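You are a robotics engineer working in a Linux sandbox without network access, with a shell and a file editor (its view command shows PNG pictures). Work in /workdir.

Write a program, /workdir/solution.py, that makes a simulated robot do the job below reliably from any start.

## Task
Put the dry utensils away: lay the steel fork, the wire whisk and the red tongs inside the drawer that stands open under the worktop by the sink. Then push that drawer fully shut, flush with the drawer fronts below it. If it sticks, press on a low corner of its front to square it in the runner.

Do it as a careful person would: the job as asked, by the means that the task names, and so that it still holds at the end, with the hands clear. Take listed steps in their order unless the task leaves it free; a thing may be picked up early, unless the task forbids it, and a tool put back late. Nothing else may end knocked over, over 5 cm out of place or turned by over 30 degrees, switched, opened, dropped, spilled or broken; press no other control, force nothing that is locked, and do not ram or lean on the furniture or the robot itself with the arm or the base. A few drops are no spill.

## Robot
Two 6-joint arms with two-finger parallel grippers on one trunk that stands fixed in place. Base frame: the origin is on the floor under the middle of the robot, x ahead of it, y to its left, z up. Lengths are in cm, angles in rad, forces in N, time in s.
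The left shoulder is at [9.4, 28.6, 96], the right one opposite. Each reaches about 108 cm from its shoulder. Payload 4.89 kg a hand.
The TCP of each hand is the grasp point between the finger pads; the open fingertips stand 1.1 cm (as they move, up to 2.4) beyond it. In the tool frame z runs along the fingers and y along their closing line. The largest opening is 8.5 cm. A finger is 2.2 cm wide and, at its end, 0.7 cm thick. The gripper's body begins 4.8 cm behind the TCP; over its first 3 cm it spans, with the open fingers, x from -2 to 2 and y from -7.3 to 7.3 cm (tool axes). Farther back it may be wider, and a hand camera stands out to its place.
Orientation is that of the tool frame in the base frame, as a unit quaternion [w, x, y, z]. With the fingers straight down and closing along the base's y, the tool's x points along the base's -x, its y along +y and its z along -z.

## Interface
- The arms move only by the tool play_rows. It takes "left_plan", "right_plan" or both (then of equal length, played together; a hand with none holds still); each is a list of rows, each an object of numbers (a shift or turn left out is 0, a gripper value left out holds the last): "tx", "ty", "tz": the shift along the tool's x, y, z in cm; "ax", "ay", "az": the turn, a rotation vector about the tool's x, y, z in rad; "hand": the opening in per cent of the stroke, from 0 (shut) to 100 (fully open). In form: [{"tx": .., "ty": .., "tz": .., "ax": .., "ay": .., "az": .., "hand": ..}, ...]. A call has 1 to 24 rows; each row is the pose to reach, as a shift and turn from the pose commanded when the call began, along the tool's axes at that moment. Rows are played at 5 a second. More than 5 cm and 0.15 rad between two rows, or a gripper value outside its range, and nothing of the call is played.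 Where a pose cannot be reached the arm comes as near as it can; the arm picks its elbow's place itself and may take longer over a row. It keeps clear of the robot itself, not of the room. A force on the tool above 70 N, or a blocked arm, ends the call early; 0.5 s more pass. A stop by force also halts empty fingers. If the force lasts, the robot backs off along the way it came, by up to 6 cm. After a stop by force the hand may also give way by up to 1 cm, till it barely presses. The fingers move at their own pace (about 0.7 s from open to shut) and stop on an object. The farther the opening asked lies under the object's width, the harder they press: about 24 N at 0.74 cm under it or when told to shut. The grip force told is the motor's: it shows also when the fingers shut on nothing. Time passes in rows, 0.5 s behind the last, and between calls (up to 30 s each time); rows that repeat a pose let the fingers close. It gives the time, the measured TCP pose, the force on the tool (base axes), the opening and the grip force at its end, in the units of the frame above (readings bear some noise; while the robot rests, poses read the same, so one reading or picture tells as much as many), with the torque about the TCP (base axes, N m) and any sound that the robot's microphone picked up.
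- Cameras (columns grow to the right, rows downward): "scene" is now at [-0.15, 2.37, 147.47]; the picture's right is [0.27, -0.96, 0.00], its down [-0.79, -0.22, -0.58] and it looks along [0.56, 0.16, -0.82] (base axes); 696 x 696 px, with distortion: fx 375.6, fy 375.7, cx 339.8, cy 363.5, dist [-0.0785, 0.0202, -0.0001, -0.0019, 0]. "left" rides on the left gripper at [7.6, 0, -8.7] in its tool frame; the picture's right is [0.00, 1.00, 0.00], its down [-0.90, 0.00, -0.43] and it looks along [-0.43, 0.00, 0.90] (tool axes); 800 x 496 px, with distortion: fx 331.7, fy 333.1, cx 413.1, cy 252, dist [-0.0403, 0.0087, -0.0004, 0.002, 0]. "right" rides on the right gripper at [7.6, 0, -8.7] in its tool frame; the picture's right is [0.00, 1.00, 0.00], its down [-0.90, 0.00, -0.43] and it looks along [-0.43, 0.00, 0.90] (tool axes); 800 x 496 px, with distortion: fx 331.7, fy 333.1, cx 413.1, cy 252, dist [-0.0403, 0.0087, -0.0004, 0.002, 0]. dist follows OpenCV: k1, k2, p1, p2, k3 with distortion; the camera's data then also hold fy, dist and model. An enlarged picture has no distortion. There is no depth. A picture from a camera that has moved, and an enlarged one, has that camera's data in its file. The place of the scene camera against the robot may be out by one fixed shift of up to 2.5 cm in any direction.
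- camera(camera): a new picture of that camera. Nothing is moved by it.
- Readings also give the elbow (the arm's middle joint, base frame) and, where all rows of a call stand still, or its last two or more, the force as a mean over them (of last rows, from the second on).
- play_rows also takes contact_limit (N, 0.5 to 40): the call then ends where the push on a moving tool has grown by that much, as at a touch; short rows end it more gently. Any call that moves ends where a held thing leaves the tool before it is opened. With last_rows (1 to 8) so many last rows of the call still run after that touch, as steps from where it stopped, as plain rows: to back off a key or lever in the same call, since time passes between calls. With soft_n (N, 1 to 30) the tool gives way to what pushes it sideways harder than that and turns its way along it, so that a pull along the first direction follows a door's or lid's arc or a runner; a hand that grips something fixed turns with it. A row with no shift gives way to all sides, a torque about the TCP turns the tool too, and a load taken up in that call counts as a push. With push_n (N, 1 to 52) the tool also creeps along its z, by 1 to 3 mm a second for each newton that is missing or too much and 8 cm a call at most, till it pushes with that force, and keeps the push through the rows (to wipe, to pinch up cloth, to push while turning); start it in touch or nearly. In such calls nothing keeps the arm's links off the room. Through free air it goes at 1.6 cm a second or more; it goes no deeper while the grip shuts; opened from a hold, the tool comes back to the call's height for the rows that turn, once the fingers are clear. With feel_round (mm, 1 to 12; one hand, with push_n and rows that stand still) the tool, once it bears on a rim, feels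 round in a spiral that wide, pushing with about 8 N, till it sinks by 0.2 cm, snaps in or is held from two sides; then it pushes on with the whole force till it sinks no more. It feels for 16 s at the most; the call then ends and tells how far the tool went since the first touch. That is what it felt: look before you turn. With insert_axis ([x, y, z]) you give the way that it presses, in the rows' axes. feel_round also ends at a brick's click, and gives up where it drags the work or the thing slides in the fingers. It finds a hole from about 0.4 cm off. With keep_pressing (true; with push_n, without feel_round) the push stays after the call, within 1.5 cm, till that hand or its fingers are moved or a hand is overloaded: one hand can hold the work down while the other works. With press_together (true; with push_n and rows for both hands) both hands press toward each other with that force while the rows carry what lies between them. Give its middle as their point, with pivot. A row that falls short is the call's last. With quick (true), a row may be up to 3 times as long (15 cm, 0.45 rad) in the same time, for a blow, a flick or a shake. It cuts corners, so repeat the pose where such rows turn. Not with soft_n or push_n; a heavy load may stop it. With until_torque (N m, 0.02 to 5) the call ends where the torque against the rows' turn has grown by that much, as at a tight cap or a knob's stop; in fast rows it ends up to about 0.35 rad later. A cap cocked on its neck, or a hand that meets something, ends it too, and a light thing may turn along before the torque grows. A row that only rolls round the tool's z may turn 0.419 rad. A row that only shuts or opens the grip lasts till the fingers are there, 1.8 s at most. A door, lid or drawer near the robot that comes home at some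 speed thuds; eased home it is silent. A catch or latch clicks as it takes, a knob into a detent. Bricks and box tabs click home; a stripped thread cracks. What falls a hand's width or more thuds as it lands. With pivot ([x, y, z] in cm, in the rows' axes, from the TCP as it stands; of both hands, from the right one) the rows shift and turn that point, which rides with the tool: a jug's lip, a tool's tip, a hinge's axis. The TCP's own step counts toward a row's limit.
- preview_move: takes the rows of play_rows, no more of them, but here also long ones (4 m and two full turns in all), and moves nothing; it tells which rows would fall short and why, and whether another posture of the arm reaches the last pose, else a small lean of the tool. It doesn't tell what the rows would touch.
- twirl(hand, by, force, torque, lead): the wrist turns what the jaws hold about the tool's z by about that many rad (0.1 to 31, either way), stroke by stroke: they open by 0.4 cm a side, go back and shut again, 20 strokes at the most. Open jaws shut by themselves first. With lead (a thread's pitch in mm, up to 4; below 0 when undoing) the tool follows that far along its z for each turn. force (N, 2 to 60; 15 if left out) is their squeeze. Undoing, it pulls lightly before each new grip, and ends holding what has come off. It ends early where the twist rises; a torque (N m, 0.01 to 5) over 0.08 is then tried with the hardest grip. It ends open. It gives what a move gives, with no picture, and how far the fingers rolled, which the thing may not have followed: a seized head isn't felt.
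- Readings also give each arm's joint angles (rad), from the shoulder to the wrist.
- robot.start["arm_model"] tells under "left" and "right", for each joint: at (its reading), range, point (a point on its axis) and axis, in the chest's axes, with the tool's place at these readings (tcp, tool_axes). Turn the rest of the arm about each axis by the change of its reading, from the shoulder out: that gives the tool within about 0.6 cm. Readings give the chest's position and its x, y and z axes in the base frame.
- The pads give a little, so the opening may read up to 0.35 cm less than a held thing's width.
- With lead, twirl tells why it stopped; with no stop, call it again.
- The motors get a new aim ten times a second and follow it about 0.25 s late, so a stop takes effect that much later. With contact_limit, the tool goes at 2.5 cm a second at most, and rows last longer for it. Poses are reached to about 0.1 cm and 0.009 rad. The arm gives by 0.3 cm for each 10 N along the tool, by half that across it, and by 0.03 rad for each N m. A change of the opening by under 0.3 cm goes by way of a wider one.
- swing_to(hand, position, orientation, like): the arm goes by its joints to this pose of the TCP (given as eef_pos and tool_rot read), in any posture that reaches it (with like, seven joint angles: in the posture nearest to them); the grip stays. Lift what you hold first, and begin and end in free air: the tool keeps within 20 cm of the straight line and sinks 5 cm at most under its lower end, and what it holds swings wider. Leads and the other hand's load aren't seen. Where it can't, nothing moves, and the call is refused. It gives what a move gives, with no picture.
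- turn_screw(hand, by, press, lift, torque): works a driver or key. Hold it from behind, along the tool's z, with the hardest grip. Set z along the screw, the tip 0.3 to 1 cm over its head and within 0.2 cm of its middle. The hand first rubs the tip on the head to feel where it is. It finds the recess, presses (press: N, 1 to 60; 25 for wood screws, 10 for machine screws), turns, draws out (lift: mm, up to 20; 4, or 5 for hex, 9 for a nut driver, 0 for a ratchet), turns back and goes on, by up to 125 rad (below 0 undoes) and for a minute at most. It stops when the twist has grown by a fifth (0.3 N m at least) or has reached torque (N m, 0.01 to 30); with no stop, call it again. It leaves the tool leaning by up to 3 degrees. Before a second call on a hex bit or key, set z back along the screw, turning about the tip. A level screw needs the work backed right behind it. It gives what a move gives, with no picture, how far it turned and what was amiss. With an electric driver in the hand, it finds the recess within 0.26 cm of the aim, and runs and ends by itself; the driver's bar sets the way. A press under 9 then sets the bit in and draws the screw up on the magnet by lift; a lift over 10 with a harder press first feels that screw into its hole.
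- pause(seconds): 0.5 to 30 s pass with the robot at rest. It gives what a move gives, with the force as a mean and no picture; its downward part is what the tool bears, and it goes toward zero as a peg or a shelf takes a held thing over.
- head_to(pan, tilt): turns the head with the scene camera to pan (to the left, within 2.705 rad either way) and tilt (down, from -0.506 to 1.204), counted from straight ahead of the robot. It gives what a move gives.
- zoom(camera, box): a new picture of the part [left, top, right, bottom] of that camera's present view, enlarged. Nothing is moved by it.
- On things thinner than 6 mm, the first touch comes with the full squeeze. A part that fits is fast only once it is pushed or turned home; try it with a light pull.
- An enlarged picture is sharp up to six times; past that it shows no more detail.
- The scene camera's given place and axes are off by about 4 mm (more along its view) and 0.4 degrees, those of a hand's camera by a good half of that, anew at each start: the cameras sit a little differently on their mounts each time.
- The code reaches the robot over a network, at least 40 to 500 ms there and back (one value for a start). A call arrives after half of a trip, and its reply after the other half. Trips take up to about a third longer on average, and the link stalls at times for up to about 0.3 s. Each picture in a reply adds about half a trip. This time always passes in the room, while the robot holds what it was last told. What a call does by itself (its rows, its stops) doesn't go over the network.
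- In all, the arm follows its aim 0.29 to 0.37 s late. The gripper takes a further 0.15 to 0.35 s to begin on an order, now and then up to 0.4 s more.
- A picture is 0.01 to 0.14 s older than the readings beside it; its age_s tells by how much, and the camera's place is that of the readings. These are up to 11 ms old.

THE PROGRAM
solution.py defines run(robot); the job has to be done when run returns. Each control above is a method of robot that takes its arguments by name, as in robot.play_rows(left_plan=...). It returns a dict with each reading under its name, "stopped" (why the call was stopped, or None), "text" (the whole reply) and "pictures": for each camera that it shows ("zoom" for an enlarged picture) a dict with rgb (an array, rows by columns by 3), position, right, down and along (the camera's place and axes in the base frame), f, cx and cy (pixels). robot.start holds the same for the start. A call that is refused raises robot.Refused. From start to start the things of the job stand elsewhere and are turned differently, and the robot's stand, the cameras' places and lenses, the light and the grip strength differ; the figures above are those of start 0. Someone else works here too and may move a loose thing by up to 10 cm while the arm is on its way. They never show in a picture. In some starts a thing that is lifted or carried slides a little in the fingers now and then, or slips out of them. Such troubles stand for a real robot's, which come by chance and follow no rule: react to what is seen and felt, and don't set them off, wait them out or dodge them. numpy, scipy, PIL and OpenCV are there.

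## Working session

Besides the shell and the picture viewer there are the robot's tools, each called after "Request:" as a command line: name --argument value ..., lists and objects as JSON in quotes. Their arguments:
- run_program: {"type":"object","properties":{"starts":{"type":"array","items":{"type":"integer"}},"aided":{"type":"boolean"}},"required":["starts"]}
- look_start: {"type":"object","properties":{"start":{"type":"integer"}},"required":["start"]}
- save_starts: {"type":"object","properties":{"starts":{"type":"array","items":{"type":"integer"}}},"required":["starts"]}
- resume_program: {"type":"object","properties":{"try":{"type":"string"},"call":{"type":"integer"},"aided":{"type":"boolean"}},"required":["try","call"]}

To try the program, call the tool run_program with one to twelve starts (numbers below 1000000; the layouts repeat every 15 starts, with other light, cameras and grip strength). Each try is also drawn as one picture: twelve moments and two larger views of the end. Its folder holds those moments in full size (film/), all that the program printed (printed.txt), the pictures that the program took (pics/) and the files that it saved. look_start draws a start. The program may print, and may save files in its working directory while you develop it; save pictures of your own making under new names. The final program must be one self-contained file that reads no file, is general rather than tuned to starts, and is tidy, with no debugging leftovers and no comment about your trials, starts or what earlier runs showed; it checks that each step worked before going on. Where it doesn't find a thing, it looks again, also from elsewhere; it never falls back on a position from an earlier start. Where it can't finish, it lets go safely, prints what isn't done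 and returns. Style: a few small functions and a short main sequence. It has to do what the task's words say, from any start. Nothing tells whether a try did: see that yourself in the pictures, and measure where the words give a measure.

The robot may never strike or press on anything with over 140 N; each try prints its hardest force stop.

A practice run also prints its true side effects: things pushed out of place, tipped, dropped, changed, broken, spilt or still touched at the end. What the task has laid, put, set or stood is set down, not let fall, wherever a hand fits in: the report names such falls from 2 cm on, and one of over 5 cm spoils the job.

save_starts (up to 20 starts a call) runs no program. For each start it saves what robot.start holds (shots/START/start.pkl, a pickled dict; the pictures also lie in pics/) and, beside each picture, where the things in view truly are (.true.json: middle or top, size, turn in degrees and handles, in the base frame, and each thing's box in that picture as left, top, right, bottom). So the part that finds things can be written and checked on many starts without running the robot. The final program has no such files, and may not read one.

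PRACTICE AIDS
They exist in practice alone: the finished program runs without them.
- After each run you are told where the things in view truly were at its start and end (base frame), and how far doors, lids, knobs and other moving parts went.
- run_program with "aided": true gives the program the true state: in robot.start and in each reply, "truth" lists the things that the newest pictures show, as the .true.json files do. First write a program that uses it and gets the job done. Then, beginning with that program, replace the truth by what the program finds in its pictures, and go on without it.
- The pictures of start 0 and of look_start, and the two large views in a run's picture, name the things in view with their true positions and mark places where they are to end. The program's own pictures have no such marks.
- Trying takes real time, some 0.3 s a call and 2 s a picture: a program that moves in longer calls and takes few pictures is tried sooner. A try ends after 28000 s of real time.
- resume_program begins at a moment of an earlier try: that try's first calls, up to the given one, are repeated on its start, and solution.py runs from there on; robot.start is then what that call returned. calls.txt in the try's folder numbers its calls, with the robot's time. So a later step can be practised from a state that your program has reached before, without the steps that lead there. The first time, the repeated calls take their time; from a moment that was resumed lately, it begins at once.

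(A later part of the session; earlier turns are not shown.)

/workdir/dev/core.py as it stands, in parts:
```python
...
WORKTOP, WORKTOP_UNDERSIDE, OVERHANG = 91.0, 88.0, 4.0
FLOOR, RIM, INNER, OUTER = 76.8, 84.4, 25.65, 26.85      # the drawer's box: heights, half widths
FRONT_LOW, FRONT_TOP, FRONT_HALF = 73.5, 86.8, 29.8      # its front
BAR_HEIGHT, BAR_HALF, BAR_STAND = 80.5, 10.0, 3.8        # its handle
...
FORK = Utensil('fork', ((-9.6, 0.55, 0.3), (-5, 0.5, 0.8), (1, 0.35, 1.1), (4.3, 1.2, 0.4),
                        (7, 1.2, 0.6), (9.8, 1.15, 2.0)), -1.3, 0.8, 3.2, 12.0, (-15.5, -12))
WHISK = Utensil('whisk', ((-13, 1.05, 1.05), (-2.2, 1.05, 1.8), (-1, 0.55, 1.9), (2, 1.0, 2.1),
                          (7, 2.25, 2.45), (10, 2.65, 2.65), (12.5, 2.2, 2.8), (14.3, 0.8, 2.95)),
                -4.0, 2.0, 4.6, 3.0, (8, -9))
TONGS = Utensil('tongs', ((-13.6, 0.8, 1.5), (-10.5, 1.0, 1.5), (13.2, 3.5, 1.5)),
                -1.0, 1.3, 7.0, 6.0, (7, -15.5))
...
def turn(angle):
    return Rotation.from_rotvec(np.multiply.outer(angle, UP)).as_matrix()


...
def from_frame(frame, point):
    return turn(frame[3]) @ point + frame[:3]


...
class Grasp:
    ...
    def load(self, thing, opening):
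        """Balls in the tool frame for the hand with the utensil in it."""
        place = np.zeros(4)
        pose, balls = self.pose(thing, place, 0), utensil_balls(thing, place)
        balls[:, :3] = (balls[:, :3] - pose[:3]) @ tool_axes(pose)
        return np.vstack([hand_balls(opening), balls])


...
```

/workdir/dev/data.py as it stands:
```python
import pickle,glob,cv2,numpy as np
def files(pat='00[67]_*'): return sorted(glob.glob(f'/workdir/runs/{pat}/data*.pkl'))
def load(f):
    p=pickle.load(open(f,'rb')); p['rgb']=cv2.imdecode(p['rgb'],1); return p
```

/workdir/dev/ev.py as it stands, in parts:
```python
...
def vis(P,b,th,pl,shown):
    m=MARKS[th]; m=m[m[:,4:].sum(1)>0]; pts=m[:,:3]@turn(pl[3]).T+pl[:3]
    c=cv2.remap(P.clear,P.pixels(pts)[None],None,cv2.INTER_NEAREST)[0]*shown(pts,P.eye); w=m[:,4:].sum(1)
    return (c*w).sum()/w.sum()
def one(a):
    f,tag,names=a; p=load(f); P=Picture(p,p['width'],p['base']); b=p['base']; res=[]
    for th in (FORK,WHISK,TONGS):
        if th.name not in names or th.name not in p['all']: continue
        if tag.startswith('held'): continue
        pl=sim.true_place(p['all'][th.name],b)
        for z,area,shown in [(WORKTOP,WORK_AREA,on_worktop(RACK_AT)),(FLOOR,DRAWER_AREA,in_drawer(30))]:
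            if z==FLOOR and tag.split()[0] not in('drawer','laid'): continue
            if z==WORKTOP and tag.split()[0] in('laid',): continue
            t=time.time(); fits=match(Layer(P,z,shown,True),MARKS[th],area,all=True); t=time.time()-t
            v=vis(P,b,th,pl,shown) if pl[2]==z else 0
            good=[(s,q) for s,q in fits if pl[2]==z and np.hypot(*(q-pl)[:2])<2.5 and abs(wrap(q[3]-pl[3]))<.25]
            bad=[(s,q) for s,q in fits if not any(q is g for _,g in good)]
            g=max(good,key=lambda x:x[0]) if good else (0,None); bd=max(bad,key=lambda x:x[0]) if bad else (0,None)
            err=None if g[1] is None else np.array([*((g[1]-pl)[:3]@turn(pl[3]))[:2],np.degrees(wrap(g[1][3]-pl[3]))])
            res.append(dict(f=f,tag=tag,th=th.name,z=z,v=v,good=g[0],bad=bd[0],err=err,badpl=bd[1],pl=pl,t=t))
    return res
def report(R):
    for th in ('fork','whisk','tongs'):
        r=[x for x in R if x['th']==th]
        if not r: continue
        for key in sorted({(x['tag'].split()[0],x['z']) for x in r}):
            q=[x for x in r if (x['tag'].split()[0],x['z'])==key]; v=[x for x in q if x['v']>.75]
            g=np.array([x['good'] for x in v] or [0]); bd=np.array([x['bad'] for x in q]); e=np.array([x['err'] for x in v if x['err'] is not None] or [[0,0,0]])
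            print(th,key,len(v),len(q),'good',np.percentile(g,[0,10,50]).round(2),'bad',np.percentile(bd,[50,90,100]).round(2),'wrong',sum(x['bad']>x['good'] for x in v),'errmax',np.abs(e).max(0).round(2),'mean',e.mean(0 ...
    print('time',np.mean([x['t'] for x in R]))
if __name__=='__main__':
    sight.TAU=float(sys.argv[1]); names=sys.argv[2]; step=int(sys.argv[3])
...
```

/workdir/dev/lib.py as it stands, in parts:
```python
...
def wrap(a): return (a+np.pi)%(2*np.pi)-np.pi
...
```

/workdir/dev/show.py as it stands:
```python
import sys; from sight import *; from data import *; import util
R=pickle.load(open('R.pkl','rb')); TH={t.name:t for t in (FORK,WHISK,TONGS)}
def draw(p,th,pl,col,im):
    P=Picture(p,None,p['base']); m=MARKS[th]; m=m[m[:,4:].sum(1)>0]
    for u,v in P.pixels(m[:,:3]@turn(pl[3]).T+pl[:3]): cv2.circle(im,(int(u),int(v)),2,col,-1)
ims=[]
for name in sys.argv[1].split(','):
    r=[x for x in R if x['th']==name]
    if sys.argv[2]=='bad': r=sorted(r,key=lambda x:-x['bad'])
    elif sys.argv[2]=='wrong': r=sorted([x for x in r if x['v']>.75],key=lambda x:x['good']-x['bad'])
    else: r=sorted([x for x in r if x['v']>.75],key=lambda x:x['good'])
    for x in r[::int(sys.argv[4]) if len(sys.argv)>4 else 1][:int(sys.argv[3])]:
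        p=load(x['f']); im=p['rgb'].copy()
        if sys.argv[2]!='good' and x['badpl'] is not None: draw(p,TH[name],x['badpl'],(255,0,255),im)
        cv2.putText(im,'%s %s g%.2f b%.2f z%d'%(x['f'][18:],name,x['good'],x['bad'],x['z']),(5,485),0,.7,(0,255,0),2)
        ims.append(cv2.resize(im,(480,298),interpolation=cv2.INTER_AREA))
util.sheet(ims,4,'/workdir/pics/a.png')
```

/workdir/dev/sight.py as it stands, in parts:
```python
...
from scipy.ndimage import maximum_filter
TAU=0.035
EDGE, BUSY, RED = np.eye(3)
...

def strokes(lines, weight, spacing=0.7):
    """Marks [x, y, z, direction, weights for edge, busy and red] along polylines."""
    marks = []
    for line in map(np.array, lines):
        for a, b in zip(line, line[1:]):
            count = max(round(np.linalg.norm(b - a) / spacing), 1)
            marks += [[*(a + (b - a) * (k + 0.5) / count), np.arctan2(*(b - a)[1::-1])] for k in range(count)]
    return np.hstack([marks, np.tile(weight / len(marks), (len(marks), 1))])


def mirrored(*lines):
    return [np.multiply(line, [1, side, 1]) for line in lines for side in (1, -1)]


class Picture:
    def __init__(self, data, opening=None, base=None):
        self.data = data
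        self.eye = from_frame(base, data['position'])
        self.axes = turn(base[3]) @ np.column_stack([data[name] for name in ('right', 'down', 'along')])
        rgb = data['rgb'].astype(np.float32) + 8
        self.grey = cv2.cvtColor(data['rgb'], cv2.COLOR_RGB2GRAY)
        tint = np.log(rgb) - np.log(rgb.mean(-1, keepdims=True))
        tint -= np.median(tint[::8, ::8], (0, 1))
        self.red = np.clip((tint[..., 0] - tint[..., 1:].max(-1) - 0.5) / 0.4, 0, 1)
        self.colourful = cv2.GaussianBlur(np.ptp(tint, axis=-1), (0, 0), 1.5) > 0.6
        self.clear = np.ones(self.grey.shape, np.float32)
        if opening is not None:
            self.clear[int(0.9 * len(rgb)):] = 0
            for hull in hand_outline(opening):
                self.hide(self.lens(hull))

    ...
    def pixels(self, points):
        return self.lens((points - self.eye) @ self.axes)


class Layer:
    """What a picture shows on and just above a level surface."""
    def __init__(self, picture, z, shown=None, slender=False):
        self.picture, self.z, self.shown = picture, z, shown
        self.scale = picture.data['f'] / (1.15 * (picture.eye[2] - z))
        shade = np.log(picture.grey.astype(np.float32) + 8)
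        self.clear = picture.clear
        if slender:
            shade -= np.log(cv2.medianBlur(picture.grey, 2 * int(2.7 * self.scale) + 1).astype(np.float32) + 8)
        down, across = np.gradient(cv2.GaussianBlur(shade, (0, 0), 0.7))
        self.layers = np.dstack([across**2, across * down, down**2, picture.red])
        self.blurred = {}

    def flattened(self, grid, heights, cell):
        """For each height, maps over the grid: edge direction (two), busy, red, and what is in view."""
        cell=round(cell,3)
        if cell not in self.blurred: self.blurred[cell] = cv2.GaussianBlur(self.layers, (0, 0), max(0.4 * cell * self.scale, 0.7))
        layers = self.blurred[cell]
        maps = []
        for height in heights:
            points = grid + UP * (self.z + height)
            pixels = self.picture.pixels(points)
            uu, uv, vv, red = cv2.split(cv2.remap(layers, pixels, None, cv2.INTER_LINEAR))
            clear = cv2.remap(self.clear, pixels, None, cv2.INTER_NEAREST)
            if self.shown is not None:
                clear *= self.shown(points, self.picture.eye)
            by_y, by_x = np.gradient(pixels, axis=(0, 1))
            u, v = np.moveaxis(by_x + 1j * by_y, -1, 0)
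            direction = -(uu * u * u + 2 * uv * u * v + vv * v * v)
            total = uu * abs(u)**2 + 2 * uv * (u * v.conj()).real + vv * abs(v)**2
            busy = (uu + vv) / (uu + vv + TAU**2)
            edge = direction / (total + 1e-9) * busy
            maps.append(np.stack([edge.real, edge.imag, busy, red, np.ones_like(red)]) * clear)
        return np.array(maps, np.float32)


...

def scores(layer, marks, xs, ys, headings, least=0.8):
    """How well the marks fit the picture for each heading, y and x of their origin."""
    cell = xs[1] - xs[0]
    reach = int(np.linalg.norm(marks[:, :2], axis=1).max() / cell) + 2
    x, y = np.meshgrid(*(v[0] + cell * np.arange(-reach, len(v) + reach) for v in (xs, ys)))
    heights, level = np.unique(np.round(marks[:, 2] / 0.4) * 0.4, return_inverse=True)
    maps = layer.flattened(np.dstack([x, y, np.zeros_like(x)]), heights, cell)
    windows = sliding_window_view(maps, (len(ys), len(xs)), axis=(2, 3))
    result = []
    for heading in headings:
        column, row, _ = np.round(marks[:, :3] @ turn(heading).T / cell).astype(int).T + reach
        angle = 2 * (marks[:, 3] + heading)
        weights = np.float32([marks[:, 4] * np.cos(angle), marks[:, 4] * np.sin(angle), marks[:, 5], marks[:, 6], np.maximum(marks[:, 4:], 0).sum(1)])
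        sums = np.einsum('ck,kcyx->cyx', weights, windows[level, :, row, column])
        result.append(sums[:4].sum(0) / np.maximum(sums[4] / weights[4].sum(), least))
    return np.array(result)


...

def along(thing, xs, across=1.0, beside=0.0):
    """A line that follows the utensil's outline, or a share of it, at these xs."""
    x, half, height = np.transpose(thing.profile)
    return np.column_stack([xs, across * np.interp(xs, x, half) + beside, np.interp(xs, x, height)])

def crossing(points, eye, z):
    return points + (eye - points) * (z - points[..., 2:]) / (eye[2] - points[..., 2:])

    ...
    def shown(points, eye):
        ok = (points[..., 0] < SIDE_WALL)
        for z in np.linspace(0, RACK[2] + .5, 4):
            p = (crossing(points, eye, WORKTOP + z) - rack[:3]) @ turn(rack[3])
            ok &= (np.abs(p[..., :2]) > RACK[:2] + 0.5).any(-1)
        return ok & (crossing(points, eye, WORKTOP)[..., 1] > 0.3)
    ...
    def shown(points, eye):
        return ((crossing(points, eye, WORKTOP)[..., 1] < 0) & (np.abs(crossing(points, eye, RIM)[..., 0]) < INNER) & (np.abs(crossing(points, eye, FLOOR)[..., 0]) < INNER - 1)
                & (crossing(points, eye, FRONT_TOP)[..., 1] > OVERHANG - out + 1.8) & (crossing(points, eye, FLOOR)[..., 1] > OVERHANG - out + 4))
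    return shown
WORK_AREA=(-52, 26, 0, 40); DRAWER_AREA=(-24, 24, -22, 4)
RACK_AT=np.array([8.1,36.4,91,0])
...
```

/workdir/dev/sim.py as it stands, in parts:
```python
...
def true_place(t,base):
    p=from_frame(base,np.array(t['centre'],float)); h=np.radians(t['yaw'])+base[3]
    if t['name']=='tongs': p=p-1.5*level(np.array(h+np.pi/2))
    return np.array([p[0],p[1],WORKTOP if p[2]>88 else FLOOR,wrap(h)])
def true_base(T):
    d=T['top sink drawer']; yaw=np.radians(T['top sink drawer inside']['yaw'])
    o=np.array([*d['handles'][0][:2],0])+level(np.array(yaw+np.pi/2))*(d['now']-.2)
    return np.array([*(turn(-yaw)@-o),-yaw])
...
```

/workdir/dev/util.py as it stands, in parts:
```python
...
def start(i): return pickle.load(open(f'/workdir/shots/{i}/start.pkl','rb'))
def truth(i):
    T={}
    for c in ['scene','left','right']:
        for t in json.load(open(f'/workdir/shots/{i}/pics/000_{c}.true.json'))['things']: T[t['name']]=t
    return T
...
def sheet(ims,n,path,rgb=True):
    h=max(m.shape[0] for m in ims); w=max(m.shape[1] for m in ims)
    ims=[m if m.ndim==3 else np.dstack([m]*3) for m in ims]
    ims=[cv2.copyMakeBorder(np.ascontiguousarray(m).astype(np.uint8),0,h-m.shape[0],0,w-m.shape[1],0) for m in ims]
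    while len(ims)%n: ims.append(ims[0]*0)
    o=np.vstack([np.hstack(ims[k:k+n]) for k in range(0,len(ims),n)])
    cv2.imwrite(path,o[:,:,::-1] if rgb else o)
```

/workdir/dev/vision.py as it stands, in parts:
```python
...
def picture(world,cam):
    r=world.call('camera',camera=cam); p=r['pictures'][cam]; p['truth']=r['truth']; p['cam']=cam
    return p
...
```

View /workdir/pics/a.png

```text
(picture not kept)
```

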